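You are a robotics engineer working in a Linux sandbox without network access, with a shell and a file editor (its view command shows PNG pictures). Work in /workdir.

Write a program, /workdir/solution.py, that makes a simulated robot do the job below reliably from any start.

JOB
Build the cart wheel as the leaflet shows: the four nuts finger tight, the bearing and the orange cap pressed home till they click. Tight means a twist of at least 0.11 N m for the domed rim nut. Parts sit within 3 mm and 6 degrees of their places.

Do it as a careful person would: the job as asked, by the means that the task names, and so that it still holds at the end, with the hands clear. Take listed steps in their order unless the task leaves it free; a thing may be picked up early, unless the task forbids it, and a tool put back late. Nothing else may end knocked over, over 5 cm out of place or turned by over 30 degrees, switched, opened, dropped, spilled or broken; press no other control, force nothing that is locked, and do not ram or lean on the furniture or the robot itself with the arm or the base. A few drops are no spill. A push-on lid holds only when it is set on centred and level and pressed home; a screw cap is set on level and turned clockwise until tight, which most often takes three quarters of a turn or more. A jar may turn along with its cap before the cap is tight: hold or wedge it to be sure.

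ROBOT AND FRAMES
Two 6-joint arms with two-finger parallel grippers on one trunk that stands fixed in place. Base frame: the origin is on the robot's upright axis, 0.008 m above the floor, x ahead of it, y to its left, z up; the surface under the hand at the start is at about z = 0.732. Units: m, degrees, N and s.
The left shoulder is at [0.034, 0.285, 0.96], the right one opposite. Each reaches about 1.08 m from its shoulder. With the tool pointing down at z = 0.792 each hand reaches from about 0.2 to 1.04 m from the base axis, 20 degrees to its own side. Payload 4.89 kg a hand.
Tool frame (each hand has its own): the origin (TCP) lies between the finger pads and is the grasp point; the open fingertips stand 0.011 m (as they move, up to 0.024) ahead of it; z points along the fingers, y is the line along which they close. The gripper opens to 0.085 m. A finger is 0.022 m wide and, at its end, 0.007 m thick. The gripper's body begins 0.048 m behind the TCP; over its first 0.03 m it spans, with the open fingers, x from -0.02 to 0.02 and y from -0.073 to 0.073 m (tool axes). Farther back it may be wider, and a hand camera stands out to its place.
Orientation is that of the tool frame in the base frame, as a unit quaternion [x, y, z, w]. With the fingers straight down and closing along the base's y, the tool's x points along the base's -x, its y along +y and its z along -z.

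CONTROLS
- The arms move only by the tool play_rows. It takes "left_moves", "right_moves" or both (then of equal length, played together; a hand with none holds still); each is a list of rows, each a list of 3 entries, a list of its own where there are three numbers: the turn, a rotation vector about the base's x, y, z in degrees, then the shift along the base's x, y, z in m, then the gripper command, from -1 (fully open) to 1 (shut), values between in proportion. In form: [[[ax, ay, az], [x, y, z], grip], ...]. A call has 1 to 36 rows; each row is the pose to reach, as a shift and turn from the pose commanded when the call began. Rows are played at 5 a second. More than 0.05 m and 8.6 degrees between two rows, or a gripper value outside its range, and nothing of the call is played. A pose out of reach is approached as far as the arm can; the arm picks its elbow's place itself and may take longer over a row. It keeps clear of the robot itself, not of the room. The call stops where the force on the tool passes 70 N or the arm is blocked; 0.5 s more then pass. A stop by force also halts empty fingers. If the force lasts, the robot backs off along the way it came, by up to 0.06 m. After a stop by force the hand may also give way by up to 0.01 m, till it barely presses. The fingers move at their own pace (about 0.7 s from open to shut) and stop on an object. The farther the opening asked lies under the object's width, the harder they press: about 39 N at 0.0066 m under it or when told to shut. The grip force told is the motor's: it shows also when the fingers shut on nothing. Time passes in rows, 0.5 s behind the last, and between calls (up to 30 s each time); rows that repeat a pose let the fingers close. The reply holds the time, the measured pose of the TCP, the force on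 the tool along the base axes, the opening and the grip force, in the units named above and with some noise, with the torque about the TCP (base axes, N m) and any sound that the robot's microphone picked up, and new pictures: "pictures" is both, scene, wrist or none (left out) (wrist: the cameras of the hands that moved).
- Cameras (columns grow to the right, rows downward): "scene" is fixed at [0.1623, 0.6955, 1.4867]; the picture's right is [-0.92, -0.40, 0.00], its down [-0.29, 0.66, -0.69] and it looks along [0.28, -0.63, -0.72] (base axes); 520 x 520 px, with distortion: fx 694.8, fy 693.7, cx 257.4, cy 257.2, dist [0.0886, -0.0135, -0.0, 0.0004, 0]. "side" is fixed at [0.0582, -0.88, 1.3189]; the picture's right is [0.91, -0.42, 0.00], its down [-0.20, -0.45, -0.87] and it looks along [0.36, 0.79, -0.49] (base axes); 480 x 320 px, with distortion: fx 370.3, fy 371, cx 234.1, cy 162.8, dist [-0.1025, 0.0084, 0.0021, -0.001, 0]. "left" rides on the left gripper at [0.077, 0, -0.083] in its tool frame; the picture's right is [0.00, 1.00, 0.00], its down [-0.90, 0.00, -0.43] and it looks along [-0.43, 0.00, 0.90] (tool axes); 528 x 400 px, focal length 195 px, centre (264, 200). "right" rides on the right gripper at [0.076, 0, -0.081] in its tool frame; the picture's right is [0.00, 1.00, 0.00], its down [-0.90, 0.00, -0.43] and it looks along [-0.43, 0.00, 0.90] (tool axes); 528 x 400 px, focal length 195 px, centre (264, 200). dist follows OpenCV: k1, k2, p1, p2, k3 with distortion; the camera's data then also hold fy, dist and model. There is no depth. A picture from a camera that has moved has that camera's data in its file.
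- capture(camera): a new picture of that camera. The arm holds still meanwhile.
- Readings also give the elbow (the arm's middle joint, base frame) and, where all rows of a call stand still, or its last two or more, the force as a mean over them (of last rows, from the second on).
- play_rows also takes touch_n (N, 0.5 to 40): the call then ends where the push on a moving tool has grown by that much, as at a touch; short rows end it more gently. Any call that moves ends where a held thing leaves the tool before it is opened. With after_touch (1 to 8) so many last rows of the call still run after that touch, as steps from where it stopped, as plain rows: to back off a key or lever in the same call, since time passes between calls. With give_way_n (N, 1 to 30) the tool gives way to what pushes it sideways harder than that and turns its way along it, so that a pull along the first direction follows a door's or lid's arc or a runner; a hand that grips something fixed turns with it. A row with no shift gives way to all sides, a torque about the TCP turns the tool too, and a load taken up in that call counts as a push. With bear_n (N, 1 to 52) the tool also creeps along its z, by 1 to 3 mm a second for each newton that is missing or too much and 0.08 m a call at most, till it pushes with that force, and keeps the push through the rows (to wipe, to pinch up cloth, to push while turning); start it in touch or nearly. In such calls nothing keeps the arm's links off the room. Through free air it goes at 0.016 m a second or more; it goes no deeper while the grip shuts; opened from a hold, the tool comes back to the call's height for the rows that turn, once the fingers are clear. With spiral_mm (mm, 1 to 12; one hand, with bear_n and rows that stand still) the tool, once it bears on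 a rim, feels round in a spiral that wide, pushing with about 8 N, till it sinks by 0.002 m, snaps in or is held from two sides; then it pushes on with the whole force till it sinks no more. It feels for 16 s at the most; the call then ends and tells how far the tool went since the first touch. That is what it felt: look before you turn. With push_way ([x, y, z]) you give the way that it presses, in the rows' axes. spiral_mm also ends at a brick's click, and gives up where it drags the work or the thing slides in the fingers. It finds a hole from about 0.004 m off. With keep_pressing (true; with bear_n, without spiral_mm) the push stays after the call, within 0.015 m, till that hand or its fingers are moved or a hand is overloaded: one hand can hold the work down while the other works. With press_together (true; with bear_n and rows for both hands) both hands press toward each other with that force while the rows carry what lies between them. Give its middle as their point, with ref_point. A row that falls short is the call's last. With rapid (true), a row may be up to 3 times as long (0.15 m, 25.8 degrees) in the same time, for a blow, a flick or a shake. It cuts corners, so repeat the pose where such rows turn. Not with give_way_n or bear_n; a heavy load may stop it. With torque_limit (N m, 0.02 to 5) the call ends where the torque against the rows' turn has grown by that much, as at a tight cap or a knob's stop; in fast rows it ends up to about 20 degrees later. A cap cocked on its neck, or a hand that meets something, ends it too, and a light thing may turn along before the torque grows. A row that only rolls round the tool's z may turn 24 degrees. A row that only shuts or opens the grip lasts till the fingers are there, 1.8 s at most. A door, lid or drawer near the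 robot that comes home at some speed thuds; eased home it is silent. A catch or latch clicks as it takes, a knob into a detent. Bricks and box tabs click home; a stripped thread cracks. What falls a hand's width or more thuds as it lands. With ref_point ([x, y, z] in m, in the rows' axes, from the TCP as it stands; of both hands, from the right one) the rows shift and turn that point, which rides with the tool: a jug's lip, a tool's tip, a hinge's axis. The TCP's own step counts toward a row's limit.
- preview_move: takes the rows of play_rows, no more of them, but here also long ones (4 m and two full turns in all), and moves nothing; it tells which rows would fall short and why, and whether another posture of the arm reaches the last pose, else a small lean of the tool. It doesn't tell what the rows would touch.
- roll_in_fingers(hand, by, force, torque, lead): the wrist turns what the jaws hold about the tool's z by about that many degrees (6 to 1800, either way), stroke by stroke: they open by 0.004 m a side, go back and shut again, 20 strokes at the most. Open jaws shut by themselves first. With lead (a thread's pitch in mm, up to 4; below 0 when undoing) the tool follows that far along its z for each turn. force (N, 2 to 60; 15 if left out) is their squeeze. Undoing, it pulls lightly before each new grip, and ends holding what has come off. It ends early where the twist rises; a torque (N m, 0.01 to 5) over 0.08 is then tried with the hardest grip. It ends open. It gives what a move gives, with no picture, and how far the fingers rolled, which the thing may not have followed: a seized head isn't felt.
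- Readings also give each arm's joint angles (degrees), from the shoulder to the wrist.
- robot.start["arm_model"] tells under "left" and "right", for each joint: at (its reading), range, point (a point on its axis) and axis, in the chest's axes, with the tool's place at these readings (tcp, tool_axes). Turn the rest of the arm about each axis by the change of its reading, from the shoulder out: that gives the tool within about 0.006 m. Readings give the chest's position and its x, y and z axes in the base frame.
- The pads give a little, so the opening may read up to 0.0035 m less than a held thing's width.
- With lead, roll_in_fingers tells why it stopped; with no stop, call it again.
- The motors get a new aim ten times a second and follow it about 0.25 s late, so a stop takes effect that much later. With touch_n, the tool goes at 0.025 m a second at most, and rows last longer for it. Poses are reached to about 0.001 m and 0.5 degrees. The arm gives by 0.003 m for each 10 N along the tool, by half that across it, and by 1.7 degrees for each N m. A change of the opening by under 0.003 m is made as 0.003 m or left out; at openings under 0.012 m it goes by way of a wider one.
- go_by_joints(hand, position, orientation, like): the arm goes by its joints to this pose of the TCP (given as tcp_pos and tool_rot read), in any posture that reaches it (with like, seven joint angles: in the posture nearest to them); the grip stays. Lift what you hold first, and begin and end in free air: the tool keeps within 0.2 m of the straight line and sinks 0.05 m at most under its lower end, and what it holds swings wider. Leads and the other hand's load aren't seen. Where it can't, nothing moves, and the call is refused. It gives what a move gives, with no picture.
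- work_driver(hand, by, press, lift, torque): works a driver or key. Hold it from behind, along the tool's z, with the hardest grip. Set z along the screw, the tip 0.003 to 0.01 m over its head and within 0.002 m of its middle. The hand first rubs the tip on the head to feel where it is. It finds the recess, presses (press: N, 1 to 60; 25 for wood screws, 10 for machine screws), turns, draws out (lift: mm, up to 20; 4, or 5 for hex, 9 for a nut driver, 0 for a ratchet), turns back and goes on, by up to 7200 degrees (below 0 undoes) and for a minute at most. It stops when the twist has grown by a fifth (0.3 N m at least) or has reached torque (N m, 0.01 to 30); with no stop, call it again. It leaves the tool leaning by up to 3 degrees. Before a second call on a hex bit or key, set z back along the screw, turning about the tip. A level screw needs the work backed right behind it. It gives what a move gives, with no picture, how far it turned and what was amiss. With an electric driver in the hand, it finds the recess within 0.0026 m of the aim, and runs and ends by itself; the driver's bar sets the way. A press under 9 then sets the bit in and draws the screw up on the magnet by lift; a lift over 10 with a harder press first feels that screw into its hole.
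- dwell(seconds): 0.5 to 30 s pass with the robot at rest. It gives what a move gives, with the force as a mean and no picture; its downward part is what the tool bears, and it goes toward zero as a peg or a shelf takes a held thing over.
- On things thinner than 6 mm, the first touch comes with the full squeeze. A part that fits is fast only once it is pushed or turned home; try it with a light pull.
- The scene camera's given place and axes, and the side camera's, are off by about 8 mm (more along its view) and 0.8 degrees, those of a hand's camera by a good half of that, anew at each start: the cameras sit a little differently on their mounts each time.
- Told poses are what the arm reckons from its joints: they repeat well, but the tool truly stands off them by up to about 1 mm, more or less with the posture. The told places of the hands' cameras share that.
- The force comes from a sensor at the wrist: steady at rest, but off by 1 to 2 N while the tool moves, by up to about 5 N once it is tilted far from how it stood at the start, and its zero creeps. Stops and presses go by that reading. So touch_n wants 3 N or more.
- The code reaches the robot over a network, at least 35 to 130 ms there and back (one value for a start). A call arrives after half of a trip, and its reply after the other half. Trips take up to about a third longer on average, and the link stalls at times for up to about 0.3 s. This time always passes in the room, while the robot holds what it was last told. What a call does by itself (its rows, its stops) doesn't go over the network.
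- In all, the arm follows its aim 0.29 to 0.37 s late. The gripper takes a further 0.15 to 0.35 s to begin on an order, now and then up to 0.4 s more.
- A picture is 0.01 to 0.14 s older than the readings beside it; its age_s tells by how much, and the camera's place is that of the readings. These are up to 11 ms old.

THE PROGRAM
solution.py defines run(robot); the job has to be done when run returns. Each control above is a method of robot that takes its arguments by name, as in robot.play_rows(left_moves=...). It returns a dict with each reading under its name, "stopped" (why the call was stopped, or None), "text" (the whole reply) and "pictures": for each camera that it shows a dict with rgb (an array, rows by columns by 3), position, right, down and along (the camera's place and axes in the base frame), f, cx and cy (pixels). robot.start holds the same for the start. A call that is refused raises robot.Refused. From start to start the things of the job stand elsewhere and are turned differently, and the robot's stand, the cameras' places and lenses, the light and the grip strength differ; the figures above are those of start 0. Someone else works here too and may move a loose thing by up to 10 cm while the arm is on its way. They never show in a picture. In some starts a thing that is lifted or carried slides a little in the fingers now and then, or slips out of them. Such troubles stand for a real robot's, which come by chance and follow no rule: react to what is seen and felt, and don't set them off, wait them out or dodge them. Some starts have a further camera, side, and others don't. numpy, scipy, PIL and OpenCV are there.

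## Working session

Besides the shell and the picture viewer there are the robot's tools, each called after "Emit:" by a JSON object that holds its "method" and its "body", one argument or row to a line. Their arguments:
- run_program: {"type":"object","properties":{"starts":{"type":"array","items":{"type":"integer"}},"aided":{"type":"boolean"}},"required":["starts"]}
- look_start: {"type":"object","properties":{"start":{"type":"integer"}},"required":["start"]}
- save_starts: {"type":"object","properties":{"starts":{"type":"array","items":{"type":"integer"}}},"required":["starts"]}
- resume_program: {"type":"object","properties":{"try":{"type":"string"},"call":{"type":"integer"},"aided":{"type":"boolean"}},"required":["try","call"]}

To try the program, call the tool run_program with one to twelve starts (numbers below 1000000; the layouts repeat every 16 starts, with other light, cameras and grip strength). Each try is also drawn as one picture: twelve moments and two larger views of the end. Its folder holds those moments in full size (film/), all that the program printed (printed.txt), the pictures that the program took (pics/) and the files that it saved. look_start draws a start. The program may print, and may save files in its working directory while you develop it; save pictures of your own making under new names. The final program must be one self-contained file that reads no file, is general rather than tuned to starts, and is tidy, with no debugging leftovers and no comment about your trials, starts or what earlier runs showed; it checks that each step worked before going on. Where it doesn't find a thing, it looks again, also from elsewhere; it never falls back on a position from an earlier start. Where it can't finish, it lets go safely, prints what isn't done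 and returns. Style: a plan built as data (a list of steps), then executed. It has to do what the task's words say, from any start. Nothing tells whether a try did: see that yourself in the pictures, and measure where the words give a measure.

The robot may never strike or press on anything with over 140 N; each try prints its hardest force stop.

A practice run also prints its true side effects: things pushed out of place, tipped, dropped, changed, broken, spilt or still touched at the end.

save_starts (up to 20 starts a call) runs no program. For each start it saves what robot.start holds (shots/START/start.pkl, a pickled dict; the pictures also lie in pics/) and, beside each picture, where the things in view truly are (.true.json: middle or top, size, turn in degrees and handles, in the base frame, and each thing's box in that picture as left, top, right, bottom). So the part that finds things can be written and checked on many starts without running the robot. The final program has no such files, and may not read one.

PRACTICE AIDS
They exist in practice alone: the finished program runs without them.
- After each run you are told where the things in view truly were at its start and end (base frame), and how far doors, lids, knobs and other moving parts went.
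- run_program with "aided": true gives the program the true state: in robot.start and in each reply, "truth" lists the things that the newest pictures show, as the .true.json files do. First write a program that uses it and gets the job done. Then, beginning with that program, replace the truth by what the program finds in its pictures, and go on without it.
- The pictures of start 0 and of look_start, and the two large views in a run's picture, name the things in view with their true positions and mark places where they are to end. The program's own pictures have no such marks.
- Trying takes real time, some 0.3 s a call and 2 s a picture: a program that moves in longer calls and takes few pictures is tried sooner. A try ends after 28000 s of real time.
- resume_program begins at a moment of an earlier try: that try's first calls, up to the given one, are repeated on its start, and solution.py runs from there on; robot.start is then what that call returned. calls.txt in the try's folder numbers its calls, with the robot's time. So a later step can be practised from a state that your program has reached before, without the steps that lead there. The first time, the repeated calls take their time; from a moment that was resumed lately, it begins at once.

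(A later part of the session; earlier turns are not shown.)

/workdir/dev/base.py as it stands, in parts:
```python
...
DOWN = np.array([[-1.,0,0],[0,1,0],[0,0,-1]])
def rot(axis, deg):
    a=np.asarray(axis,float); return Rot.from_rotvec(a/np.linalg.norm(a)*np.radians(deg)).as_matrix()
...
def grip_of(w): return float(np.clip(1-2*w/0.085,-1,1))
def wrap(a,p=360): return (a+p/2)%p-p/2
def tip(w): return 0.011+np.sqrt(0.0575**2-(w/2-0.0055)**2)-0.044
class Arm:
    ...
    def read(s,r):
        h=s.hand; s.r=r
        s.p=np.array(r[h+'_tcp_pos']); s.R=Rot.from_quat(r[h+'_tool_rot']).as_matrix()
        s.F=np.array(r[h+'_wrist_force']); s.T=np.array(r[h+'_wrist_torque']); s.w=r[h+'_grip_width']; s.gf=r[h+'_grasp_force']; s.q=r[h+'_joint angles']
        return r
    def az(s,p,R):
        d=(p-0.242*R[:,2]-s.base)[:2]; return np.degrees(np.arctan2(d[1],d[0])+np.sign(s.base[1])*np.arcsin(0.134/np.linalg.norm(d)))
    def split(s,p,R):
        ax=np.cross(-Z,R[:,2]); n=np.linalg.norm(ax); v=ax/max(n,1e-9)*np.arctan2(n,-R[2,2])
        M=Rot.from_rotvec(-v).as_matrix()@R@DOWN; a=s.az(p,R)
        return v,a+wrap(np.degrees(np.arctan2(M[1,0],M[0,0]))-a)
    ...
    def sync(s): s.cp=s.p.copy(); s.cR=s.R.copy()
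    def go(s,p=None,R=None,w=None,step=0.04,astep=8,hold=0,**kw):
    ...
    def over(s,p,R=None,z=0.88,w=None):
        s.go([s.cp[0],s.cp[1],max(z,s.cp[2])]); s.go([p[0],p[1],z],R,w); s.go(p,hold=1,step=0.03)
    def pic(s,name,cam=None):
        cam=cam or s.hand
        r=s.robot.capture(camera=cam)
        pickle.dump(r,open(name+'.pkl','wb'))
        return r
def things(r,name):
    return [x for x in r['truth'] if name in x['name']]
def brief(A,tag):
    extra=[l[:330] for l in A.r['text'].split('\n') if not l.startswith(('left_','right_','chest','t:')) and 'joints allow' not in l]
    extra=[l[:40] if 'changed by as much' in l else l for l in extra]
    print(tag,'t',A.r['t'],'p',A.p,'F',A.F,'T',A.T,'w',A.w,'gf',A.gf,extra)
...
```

Emit:
{"method": "resume_program", "body": {
  "try": "005_start0",
  "call": 94,
  "aided": true
}}

```text
start 0: the program ran to its end; ended at 557 s after 65 calls; force stops 0; side effects: none; picture: runs/011_start0/film.png
truly, at the start (base frame, m): flat-free tyre middle [0.442, 0.24, 0.77], turned 180.0 degrees; rim face plate middle [0.493, -0.259, 0.751], turned -68.0 degrees; bearing spacer tube middle [0.558, -0.4, 0.765], turned -3.0 degrees; rim washer middle [0.292, 0.085, 0.754], turned -88.0 degrees; rim washer middle [0.294, 0.023, 0.754], turned -88.0 degrees; rim washer middle [0.296, -0.039, 0.754], turned -88.0 degrees; rim washer middle [0.298, -0.101, 0.754], turned -88.0 degrees; wheel bearing middle [0.565, -0.452, 0.744], turned -81.0 degrees; hub dust cap middle [0.384, -0.435, 0.75], turned 38.0 degrees; domed rim nut middle [0.253, -0.152, 0.739], turned -94.0 degrees; domed rim nut middle [0.301, -0.39, 0.751], turned 109.0 degrees; domed rim nut middle [0.327, -0.178, 0.751],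 turned 1.0 degrees; domed rim nut middle [0.34, -0.358, 0.751], turned -19.0 degrees; cart wheel leaflet middle [0.771, -0.018, 0.865], turned -94.0 degrees; wheel rim middle [0.423, -0.016, 0.782], turned -88.0 degrees; cart wheel kit board middle [0.423, -0.016, 0.748], turned -88.0 degrees
truly, at the end (base frame, m): flat-free tyre middle [0.424, -0.016, 0.773], turned 179.0 degrees; rim face plate middle [0.424, -0.016, 0.807], turned -88.0 degrees; bearing spacer tube middle [0.558, -0.4, 0.765], turned -3.0 degrees; rim washer middle [0.463, -0.053, 0.804], turned -132.0 degrees; rim washer middle [0.294, 0.023, 0.754], turned -88.0 degrees; rim washer middle [0.302, -0.039, 0.754], turned -89.0 degrees; rim washer middle [0.385, -0.055, 0.804], turned -41.0 degrees; wheel bearing middle [0.565, -0.453, 0.744], turned -81.0 degrees; hub dust cap middle [0.384, -0.435, 0.75], turned 38.0 degrees; domed rim nut middle [0.253, -0.152, 0.739], turned -94.0 degrees; domed rim nut middle [0.386, -0.055, 0.814], turned -87.0 degrees; domed rim nut middle [0.462, -0.053, 0.814], turned -177.0 degrees; wheel rim middle [0.423, -0.016, 0.782], turned -88.0 degrees; cart wheel kit board middle [0.423, -0.016, 0.748], turned -88.0 degrees; cart wheel leaflet middle [0.771, -0.018, 0.865], turned -94.0 degrees
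rdest at 100 N', 'stopped in row 9 (right hand): the force']
[-0.2303  0.1791  2.519 ]
{'name': 'domed rim nut', 'centre': [0.426, -0.077, 0.813], 'size': [0.015, 0.013, 0.017], 'yaw': 145.0, 'tilt': 16, 'foot_top_z': [0.803, 0.824]}
{'name': 'domed rim nut', 'centre': [0.426, -0.081, 0.812], 'size': [0.015, 0.013, 0.017], 'yaw': 144.0, 'tilt': 0, 'foot_top_z': [0.803, 0.82]}
shut t 379.0 p [ 0.4257 -0.0811  0.828 ] F [0.5 0.9 0.5] T [-0.13  0.07  0.02] w 0.0128 gf 38.9 ['stops so far: 2, the hardest at 100 N']
{'name': 'domed rim nut', 'centre': [0.387, -0.055, 0.827], 'size': [0.015, 0.013, 0.017], 'yaw': -73.0, 'tilt': 0, 'foot_top_z': [0.818, 0.835]}
on stud t 387.2 p [ 0.3867 -0.0549  0.8404] F [0.5 0.  0.2] T [-0.01  0.15  0.02] w 0.0128 gf 38.7 ['stops so far: 2, the hardest at 100 N', 'stopped in row 6 (right hand): the force']
[-0.2721 -0.2069  0.0087]
spiral t 393.6 p [ 0.3861 -0.0551  0.8375] F [1.1 0.4 0.4] T [-0.01  0.1   0.03] w 0.0128 gf 38.8 ['the right tool went since the first touch: [-0.0003, -0.0003, -0.0025]', 'stops so far: 2, the hardest at 100 N', 'stopped in row 5 (right hand): it sank and bears again, or is held from two sides; the commanded pose is now the measured one']
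[-0.8721 -0.4069 -2.8913]
{'name': 'domed rim nut', 'centre': [0.386, -0.055, 0.821], 'size': [0.015, 0.013, 0.017], 'yaw': -73.0, 'tilt': 0, 'foot_top_z': [0.813, 0.83]}
roll t 458.7 p [ 0.3856 -0.0554  0.8352] F [ 0.5  0.  -0.5] T [ 0.    0.1  -0.02] w 0.02 gf 0.0 ['stops so far: 2, the hardest at 100 N', 'fingers rolled: 1070.0', 'strokes: 7']
[-1.3721 -0.7069 -5.1913]
{'name': 'domed rim nut', 'centre': [0.386, -0.055, 0.817], 'size': [0.015, 0.013, 0.017], 'yaw': -63.0, 'tilt': 0, 'foot_top_z': [0.809, 0.826]}
roll t 521.2 p [ 0.3858 -0.0552  0.833 ] F [ 0.1  0.5 -0.4] T [-0.1   0.03 -0.01] w 0.02 gf 0.1 ['stops so far: 2, the hardest at 100 N', 'fingers rolled: 900.0', 'strokes: 6']
[-1.1721 -0.5069 -7.3913]
{'name': 'domed rim nut', 'centre': [0.386, -0.055, 0.814], 'size': [0.015, 0.013, 0.017], 'yaw': 117.0, 'tilt': 0, 'foot_top_z': [0.806, 0.823]}
roll t 555.5 p [ 0.3862 -0.0547  0.8325] F [-0.1  0.2 -0.1] T [-0.07  0.01 -0.01] w 0.02 gf 0.0 ['stops so far: 2, the hardest at 100 N', 'fingers rolled: 181.0', 'strokes: 4', 'stopped: the twist at the wrist rose to the torque asked for']
[-0.7721 -0.0069 -7.8913]
{'name': 'domed rim nut', 'centre': [0.386, -0.055, 0.814], 'size': [0.015, 0.013, 0.017], 'yaw': -87.0, 'tilt': 0, 'foot_top_z': [0.805, 0.822]}
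```

```bash
cd /workdir; sed "s/'name': 'domed rim nut', //; s/'size': [^]]*], //; s/'stops so far[^']*',\? \?//" runs/011_start0/printed.txt | head -22
```

```text
shut t 145.8 p [ 0.3388 -0.3622  0.7686] F [ 0.4 -0.5  0.3] T [ 0.05  0.08 -0.01] w 0.0148 gf 38.3 []
{'centre': [0.341, -0.357, 0.861], 'yaw': -19.0, 'tilt': 90, 'foot_top_z': [0.854, 0.867]}
[-6.5, 34.6, 0.0, 148.7, 190.1, 14.5, 97.0]
down t 158.7 p [ 0.4253 -0.0913  0.8219] F [ 2.1 -0.7  2.1] T [-0.19  0.02  0.34] w 0.0148 gf 39.2 ['stopped in row 9 (right hand): the force']
[1.4697 0.4791 2.219 ]
{'centre': [0.428, -0.075, 0.813], 'yaw': 172.0, 'tilt': 14, 'foot_top_z': [0.803, 0.823]}
{'centre': [0.427, -0.078, 0.812], 'yaw': 172.0, 'tilt': 0, 'foot_top_z': [0.803, 0.82]}
shut t 173.4 p [ 0.4251 -0.078   0.8281] F [0.1 0.2 0.8] T [-0.03  0.03  0.01] w 0.0128 gf 38.8 []
{'centre': [0.463, -0.053, 0.827], 'yaw': -163.0, 'tilt': 0, 'foot_top_z': [0.818, 0.836]}
on stud t 179.2 p [ 0.462  -0.0521  0.8378] F [0.3 0.  0.2] T [0.04 0.07 0.02] w 0.0128 gf 38.6 ['stopped in row 8 (right hand): the force']
[-1.2931 -0.0721 -2.5913]
{'centre': [0.463, -0.053, 0.821], 'yaw': -163.0, 'tilt': 0, 'foot_top_z': [0.813, 0.83]}
roll t 242.3 p [ 0.4628 -0.0528  0.8348] F [ 0.6 -0.1  0. ] T [0.   0.12 0.  ] w 0.02 gf 0.0 ['fingers rolled: 980.0', 'strokes: 6']
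[-0.4931 -0.7721 -5.5913]
{'centre': [0.463, -0.053, 0.818], 'yaw': -63.0, 'tilt': 0, 'foot_top_z': [0.809, 0.826]}
roll t 305.1 p [ 0.4619 -0.0529  0.8321] F [ 0.4  0.  -0.2] T [ 0.    0.06 -0.01] w 0.02 gf 0.1 ['fingers rolled: 900.0', 'strokes: 6']
[-1.3931 -0.8721 -8.2913]
{'centre': [0.463, -0.053, 0.814], 'yaw': 117.0, 'tilt': 0, 'foot_top_z': [0.806, 0.823]}
roll t 341.1 p [ 0.4628 -0.0529  0.8314] F [ 0.4  0.2 -0.3] T [-0.04  0.07  0.  ] w 0.02 gf 0.1 ['fingers rolled: 277.0', 'strokes: 4', 'stopped: the twist at the wrist rose to the torque asked for']
[-0.4931 -0.8721 -8.9913]
{'centre': [0.463, -0.053, 0.814], 'yaw': -177.0, 'tilt': 0, 'foot_top_z': [0.805, 0.822]}
shut t 351.6 p [ 0.3265 -0.1828  0.7692] F [ 1.  -0.5 -0.1] T [0.05 0.16 0.01] w 0.0148 gf 38.9 []
```

```bash
cd /workdir; ls -ld --time-style=full-iso runs/00[6-8]* | cut -c30-; cat >> dev/base.py <<'E'
def near(r,name,p):
    t=min(things(r,name),key=lambda t:np.linalg.norm(np.array(t['centre'])-p),default=None)
    return t and {k:t[k] for k in ('centre','yaw','tilt','foot_top_z')}
E
sed -i "s/and 'joints allow' not in l\]/and 'joints allow' not in l and 'so far' not in l]/" dev/base.py
cat dev/base.py > solution.py; cat >> solution.py <<'E'
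def turn(A,deg,dz,per,**kw):
    n=int(np.ceil(abs(deg)/per)); rows=[[[0,0,deg*k/n],[0,0,dz*k/n],A.g] for k in range(1,n+1)]
    A.read(A.robot.play_rows(right_moves=rows,**kw))
def run(robot):
    L=Arm(robot,'left'); A=Arm(robot,'right')
    zb=0.7438; c=np.array([0.4236,-0.0154,zb]); ry=-88; top=0.0588
    for k,(n,yaw,a) in enumerate([([0.34,-0.358,zb],-19,ry+45)]):
        R=rot(Z,yaw+90)@DOWN; hold=np.array([-0.0045,0,tip(0.015)+0.0005])
        p=np.array(n)-R@hold
        A.over(p+[0,0,0.015],R,w=0.03); A.go(p,step=0.003,touch_n=4); A.go(w=0)
        st=c+rot(Z,ry)@[0.062,0,top]
        R=DOWN
        for i in range(5): R=rot(Z,A.az(st-0.024*R[:,2],R)-90)@rot(Y,76)@DOWN
        foot=np.array([-0.013,0,tip(0.015)-0.006])
        A.go(A.cp+[0,0,0.11])
        A.go(st-R@foot+[0,0,0.05],R); A.go(st-R@foot+[0,0,0.008])
        A.go(st-R@foot-[0,0,0.003],step=0.001,touch_n=3)
        A.go(w=0.026); A.go(A.cp+[0,0,0.04]); A.go(st+[0,0,0.055],DOWN,hold=1); t=near(A.pic(f'n{k}c'),'nut',st)
        p=np.array(t['centre']); p[2]=zb+top+tip(0.013)+0.001
        A.go(p+[0,0,0.02],rot(Z,wrap(t['yaw']+90,60)-90)@DOWN); A.go(p,step=0.004,touch_n=4); A.go(w=0)
        sp=c+rot(Z,a)@[0.054,0,0.0711+0.001+tip(0.013)]
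        A.over(sp+[0,0,0.003],rot(Z,A.az(sp,DOWN)+160)@DOWN,z=sp[2]+0.012)
        A.go(sp-[0,0,0.008],step=0.001,touch_n=3); brief(A,'on stud'); print((A.p-sp)*1000)
        if A.p[2]>sp[2]-0.0015: A.go(hold=4,bear_n=6,spiral_mm=2); brief(A,'spiral'); print((A.p-sp)*1000)
        for j in range(7):
            try: turn(A,-300,-0.00104,23.9 if j<4 else 50,torque_limit=0.1,rapid=j>=4)
            except robot.Refused as e: print('refused',e); turn(A,-300,-0.00104,25,torque_limit=0.1,rapid=True)
            brief(A,'turn')
            A.g=grip_of(0.021); turn(A,0.001,0,1); t0=A.r['t']
            try: turn(A,300,0,60,rapid=True)
            except robot.Refused as e: print('refused',e); turn(A,300,0,25,rapid=True)
            t1=A.r['t']; A.g=1; turn(A,0.001,0,1); print('  ',t0,t1,A.r['t'],A.w,A.q[-1])
        print(near(A.pic('e'),'nut',A.p))
        turn(A,-45,0,10,torque_limit=0.1)
        for j in range(14):
            turn(A,-3,0,3); print(A.q[-1],A.T[2],end='; ')
            if abs(A.T[2])>0.22: break
        print(near(A.pic('e'),'nut',A.p))
        A.sync(); A.go(w=0.022); A.go(A.cp+[0,0,0.04])
    p=np.array([0.558,-0.4,zb+0.042-0.009+tip(0.022)])
    A.over(p,DOWN,w=0.04); A.go(w=0); brief(A,'tube')
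    h=p[2]-zb
    A.over(c+[0,0,0.078+h],z=zb+0.1+h); A.pic('t0'); A.go(c+[0,0,0.075+tip(0.022)],step=0.004,touch_n=3); brief(A,'tube in'); print(near(A.pic('t1'),'tube',c))
    A.go(w=0.03); A.go(A.cp+[0,0,0.04]); A.go(c+[0.06,0,0.13]); print(near(A.pic('t2'),'tube',c))
    R=rot(X,23)@rot(Z,-88)@DOWN; p=np.array([0.565,-0.452,0.744])-R[:,2]*(tip(0.04)-0.003)
    A.over(p-R[:,2]*0.02,R,w=0.055); A.go(p,step=0.004,touch_n=3); A.go(w=0); brief(A,'bearing')
    A.over(c+[0,0,0.082+0.0035+tip(0.04)],DOWN); print(near(A.pic('b0'),'wheel bearing',c))
    A.go(A.cp-[0,0,0.02],step=0.002,touch_n=3); brief(A,'bearing on'); print(near(A.pic('b1'),'wheel bearing',c))
    A.go(w=0.05); A.go(A.cp+[0,0,0.025]); A.go(w=0.02); print(near(A.pic('b2'),'wheel bearing',c))
    for f in (3,10,10,10,10,10):
        A.go(A.cp-[0,0,0.025],step=0.002,touch_n=3) if f==3 else A.go(A.cp-[0,0,0.003],step=0.001); brief(A,'press')
    A.go(A.cp+[0,0,0.04]); print(near(A.pic('b3'),'wheel bearing',c))
E
```

```text
 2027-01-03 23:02:13.577019232 +0000 runs/006_start0
 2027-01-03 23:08:01.497033907 +0000 runs/007_start0
 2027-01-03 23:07:57.505033738 +0000 runs/007_start5
 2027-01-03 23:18:40.705060868 +0000 runs/008_start0
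```

Emit:
{"method": "resume_program", "body": {
  "try": "005_start0",
  "call": 94,
  "aided": true
}}

```text
start 0: the program ran to its end; ended at 320 s after 108 calls; force stops 0; side effects: none; picture: runs/012_start0/film.png
truly, at the start (base frame, m): flat-free tyre middle [0.442, 0.24, 0.77], turned 180.0 degrees; rim face plate middle [0.493, -0.259, 0.751], turned -68.0 degrees; bearing spacer tube middle [0.558, -0.4, 0.765], turned -3.0 degrees; rim washer middle [0.292, 0.085, 0.754], turned -88.0 degrees; rim washer middle [0.294, 0.023, 0.754], turned -88.0 degrees; rim washer middle [0.296, -0.039, 0.754], turned -88.0 degrees; rim washer middle [0.298, -0.101, 0.754], turned -88.0 degrees; wheel bearing middle [0.565, -0.452, 0.744], turned -81.0 degrees; hub dust cap middle [0.384, -0.435, 0.75], turned 38.0 degrees; domed rim nut middle [0.253, -0.152, 0.739], turned -94.0 degrees; domed rim nut middle [0.301, -0.39, 0.751], turned 109.0 degrees; domed rim nut middle [0.327, -0.178, 0.751], turned 1.0 degrees; domed rim nut middle [0.34, -0.358, 0.751], turned -19.0 degrees; cart wheel leaflet middle [0.771, -0.018, 0.865], turned -94.0 degrees; wheel rim middle [0.423, -0.016, 0.782], turned -88.0 degrees; cart wheel kit board middle [0.423, -0.016, 0.748], turned -88.0 degrees
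truly, at the end (base frame, m): flat-free tyre middle [0.424, -0.015, 0.773], turned 179.0 degrees; rim face plate middle [0.424, -0.015, 0.807], turned -88.0 degrees; bearing spacer tube middle [0.423, -0.015, 0.787], turned 4.0 degrees; rim washer middle [0.463, -0.053, 0.804], turned -132.0 degrees; rim washer middle [0.294, 0.023, 0.754], turned -88.0 degrees; rim washer middle [0.301, -0.038, 0.754], turned -86.0 degrees; rim washer middle [0.386, -0.055, 0.804], turned -40.0 degrees; wheel bearing middle [0.423, -0.015, 0.816], turned 8.0 degrees; hub dust cap middle [0.384, -0.435, 0.75], turned 38.0 degrees; domed rim nut middle [0.253, -0.152, 0.739], turned -94.0 degrees; domed rim nut middle [0.301, -0.39, 0.751], turned 109.0 degrees; domed rim nut middle [0.327, -0.178, 0.751], turned 1.0 degrees; domed rim nut middle [0.463, -0.052, 0.814], turned 61.0 degrees; wheel rim middle [0.423, -0.015, 0.782], turned -88.0 degrees; cart wheel kit board middle [0.423, -0.016, 0.748], turned -88.0 degrees; cart wheel leaflet middle [0.771, -0.018, 0.865], turned -94.0 degrees
 232.7 234.0 0.0128 -159.8
refused row 1 steps farther than a row can; nothing moved
turn t 237.6 p [ 0.4626 -0.0529  0.8319] F [ 1.4 -2.6  0. ] T [0.03 0.   0.01] w 0.0128 gf 38.7 []
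refused row 1 steps farther than a row can; nothing moved
   238.9 242.2 243.7 0.0128 -159.9
refused row 1 steps farther than a row can; nothing moved
turn t 247.9 p [ 0.4625 -0.0528  0.8308] F [ 0.4 -3.   0.4] T [ 0.   -0.09  0.01] w 0.0128 gf 38.6 []
refused row 1 steps farther than a row can; nothing moved
   249.2 252.4 253.8 0.0128 -159.8
{'centre': [0.463, -0.052, 0.814], 'yaw': 128.0, 'tilt': 0, 'foot_top_z': [0.805, 0.822]}
-111.8 0.04; -109.1 0.04; -106.0 0.09; -103.1 0.11; -100.2 0.1; -97.3 0.19; -94.3 0.19; -91.4 0.3; {'centre': [0.463, -0.052, 0.814], 'yaw': 62.0, 'tilt': 0, 'foot_top_z': [0.805, 0.822]}
tube t 273.3 p [ 0.558  -0.4001  0.8012] F [0.2 0.5 0.1] T [-0.07  0.02  0.01] w 0.0212 gf 38.4 []
tube in t 281.8 p [ 0.4236 -0.0153  0.8442] F [0.3 0.3 0.4] T [-0.09  0.05  0.  ] w 0.0212 gf 39.3 ['stopped in row 10 (right hand): the forc']
{'centre': [0.423, -0.015, 0.808], 'yaw': -3.0, 'tilt': 1, 'foot_top_z': [0.787, 0.83]}
{'centre': [0.423, -0.015, 0.787], 'yaw': 4.0, 'tilt': 0, 'foot_top_z': [0.766, 0.808]}
bearing t 295.4 p [ 0.5654 -0.4593  0.7617] F [-0.1 -0.3  0.9] T [-0.01 -0.02  0.02] w 0.0396 gf 39.0 []
{'centre': [0.424, -0.016, 0.833], 'yaw': 6.0, 'tilt': 1, 'foot_top_z': [0.826, 0.839]}
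bearing on t 303.4 p [ 0.4231 -0.0156  0.8426] F [-0.2  1.3 -1.2] T [-0.11  0.11  0.01] w 0.0396 gf 38.7 ['stopped in row 7 (right hand): the force']
{'centre': [0.424, -0.015, 0.824], 'yaw': 6.0, 'tilt': 1, 'foot_top_z': [0.817, 0.831]}
{'centre': [0.423, -0.015, 0.817], 'yaw': 8.0, 'tilt': 0, 'foot_top_z': [0.81, 0.823]}
press t 310.6 p [ 0.4233 -0.0155  0.8474] F [ 0.2 -0.1  0.6] T [-0.01  0.04  0.02] w 0.0204 gf 0.1 ['stopped in row 13 (right hand): the forc']
press t 312.1 p [ 0.4233 -0.0155  0.8472] F [-1.1 -1.6  7.7] T [-0.01  0.1   0.02] w 0.0204 gf 0.3 []
press t 313.6 p [ 0.4233 -0.0153  0.8471] F [-2.8 -2.8 14.7] T [-0.03  0.13  0.02] w 0.0208 gf 1.0 []
press t 315.9 p [ 0.4236 -0.0147  0.8452] F [-3.9 -1.5 19. ] T [-0.11  0.2   0.  ] w 0.0228 gf 5.1 ['heard: snap']
press t 317.4 p [ 0.4236 -0.0148  0.8456] F [-5.3 -1.2 24.4] T [-0.12  0.31  0.01] w 0.0172 gf 1.4 []
press t 318.9 p [ 0.4237 -0.0147  0.8456] F [-6.6 -2.4 31.9] T [-0.15  0.38  0.  ] w 0.0176 gf 3.0 []
{'centre': [0.423, -0.015, 0.816], 'yaw': 8.0, 'tilt': 0, 'foot_top_z': [0.809, 0.822]}
```

```bash
cd /workdir; head -24 runs/012_start0/printed.txt | cut -c1-330
```

```text
on stud t 184.8 p [ 0.4628 -0.0525  0.8378] F [0. 0. 1.] T [-0.01  0.04  0.  ] w 0.0128 gf 38.6 ['stopped in row 8 (right hand): the force']
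[-0.2931 -0.2721 -2.5913]
turn t 188.5 p [ 0.4627 -0.0525  0.8367] F [ 0.8 -2.7  0. ] T [ 0.   -0.01  0.03] w 0.0128 gf 39.1 []
refused row 1 steps farther than a row can; nothing moved
   190.3 193.5 194.8 0.0128 -159.7
turn t 198.6 p [ 0.4626 -0.0526  0.8357] F [ 1.3 -2.  -0.8] T [-0.1   0.07  0.01] w 0.0128 gf 38.7 []
refused row 1 steps farther than a row can; nothing moved
   199.9 203.1 204.4 0.0128 -159.8
turn t 207.7 p [ 0.4627 -0.0526  0.8347] F [ 0.9 -2.3  0.6] T [-0.06 -0.01  0.  ] w 0.0128 gf 39.4 []
refused row 1 steps farther than a row can; nothing moved
   209.8 213.0 214.4 0.0128 -159.7
turn t 218.1 p [ 0.4624 -0.0528  0.8337] F [ 1.2 -3.   0. ] T [-0.13  0.    0.02] w 0.0128 gf 38.7 []
refused row 1 steps farther than a row can; nothing moved
   219.4 222.6 224.0 0.0128 -160.1
refused row 1 steps farther than a row can; nothing moved
turn t 227.7 p [ 0.4626 -0.0529  0.8329] F [ 1.3 -3.3  0.2] T [0.07 0.03 0.02] w 0.0128 gf 38.4 []
refused row 1 steps farther than a row can; nothing moved
   229.5 232.7 234.0 0.0128 -159.8
refused row 1 steps farther than a row can; nothing moved
turn t 237.6 p [ 0.4626 -0.0529  0.8319] F [ 1.4 -2.6  0. ] T [0.03 0.   0.01] w 0.0128 gf 38.7 []
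refused row 1 steps farther than a row can; nothing moved
   238.9 242.2 243.7 0.0128 -159.9
refused row 1 steps farther than a row can; nothing moved
turn t 247.9 p [ 0.4625 -0.0528  0.8308] F [ 0.4 -3.   0.4] T [ 0.   -0.09  0.01] w 0.0128 gf 38.6 []
```

```bash
cd /workdir; cat dev/base.py > solution.py; cat >> solution.py <<'E'
def reach(A,p,R):
    w=p-0.242*R[:,2]-A.base; a=np.radians(A.az(p,R)); u=np.array([np.cos(a),np.sin(a),0]); n=np.cross(Z,u)
    l=np.cross(R[:,2],n); w=w-0.1*l/np.linalg.norm(l); return np.hypot(w@u,w[2])
def run(robot):
    L=Arm(robot,'left'); A=Arm(robot,'right'); D={}
    def snap(A,tag,p,R=DOWN,w=None):
        r=A.go(p,R,w,step=0.05,astep=20,rapid=True,hold=2,pictures='wrist')
        D[tag]=dict(pic=r['pictures'][A.hand],truth=r['truth'],p=A.p,R=A.R,w=A.w)
    snap(L,'overL',[0.55,0.42,1.05])
    snap(A,'over0',[0.58,-0.22,1.0]); snap(A,'over1',[0.58,0.0,1.0])
    t=things(robot.start,'wheel rim')[0]; c=np.array(t['centre']); zb=c[2]-0.038; c[2]=zb; B=rot(Z,t['yaw']+90)
    def calib(A,tag):
        az=A.az(c,DOWN)
        for k,(yaw,tx,ty,off,h) in enumerate([(-120,0,0,0.03,0.05),(0,0,25,0.0,0.06),(0,0,-20,0.0,0.05),(120,0,0,0.03,0.05)]):
            Rz=rot(Z,az+yaw); R=Rz@rot(X,tx)@rot(Y,ty)@DOWN; p=c+Rz@[off,0,h+0.056]
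            if reach(A,p,R)>0.8: R=Rz@rot(X,25)@DOWN
            snap(A,f'{tag}{k}',p,R)
    calib(A,'cal')
    A.go(A.cp+[0,0,0.04])
    for k,(x,y) in enumerate([(-0.07,0.07),(-0.07,-0.17),(-0.05,-0.42),(0.15,-0.42),(0.15,-0.17)]):
        p=c+B@[x,y,0.14]
        while reach(A,p,DOWN)>0.8: p[0]-=0.01
        snap(A,f'sur{k}',p)
    T={}
    for v in [robot.start]+list(D.values()):
        for t in v['truth']: T[t['name'],tuple(np.round(t['centre'],2))]=t
    todo=[t for t in T.values() if t['name'].split()[-1] in('nut','tube','bearing','cap','plate')]
    todo+=[dict(name='washers',centre=c+B@[-0.128,y,0]) for y in (0.074,-0.05)]
    k=0
    while todo:
        todo.sort(key=lambda t:np.linalg.norm(np.array(t['centre'])-A.p)); t=todo.pop(0); k+=1
        q=np.array(t['centre']); q[2]=zb
        A.go([A.cp[0],A.cp[1],zb+0.11])
        for j,dy in enumerate((-0.05,0.05)):
            p=q+[0.05,dy,0.07]
            while reach(A,p,DOWN)>0.8: p[0]-=0.01
            while reach(A,p,DOWN)<0.16: p[0]+=0.01
            if np.linalg.norm((q+[0.05,0,0]-c)[:2])<0.24: p[2]=zb+0.105
            if j==0: A.go([p[0],p[1],zb+0.11],step=0.049)
            snap(A,f"{t['name'].split()[-1]}{k}_{j}",p); D[f"{t['name'].split()[-1]}{k}_{j}"]['target']=t
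    A.go([A.cp[0],A.cp[1],zb+0.12]); A.go([0.5,-0.35,0.9])
    for q in ([0.27,-0.49,0.77],[0.32,-0.42,0.77],[0.4,-0.3,0.8]):
        r=robot.preview_move(right_moves=[[[0,0,0],(np.array(q)-A.cp).tolist(),-1]]); D.setdefault('prev',[]).append(r)
    calib(L,'lcal')
    q=np.array(things(L.r,'tyre')[0]['centre'] if things(L.r,'tyre') else things(robot.start,'tyre')[0]['centre']); q[2]=zb
    snap(L,'tyre0',q+[0.02,-0.06,0.17]); snap(L,'tyre1',q+[0.02,0.099,0.13])
    pickle.dump(D,open('D.pkl','wb'))
E
```

```text
(no output)
```

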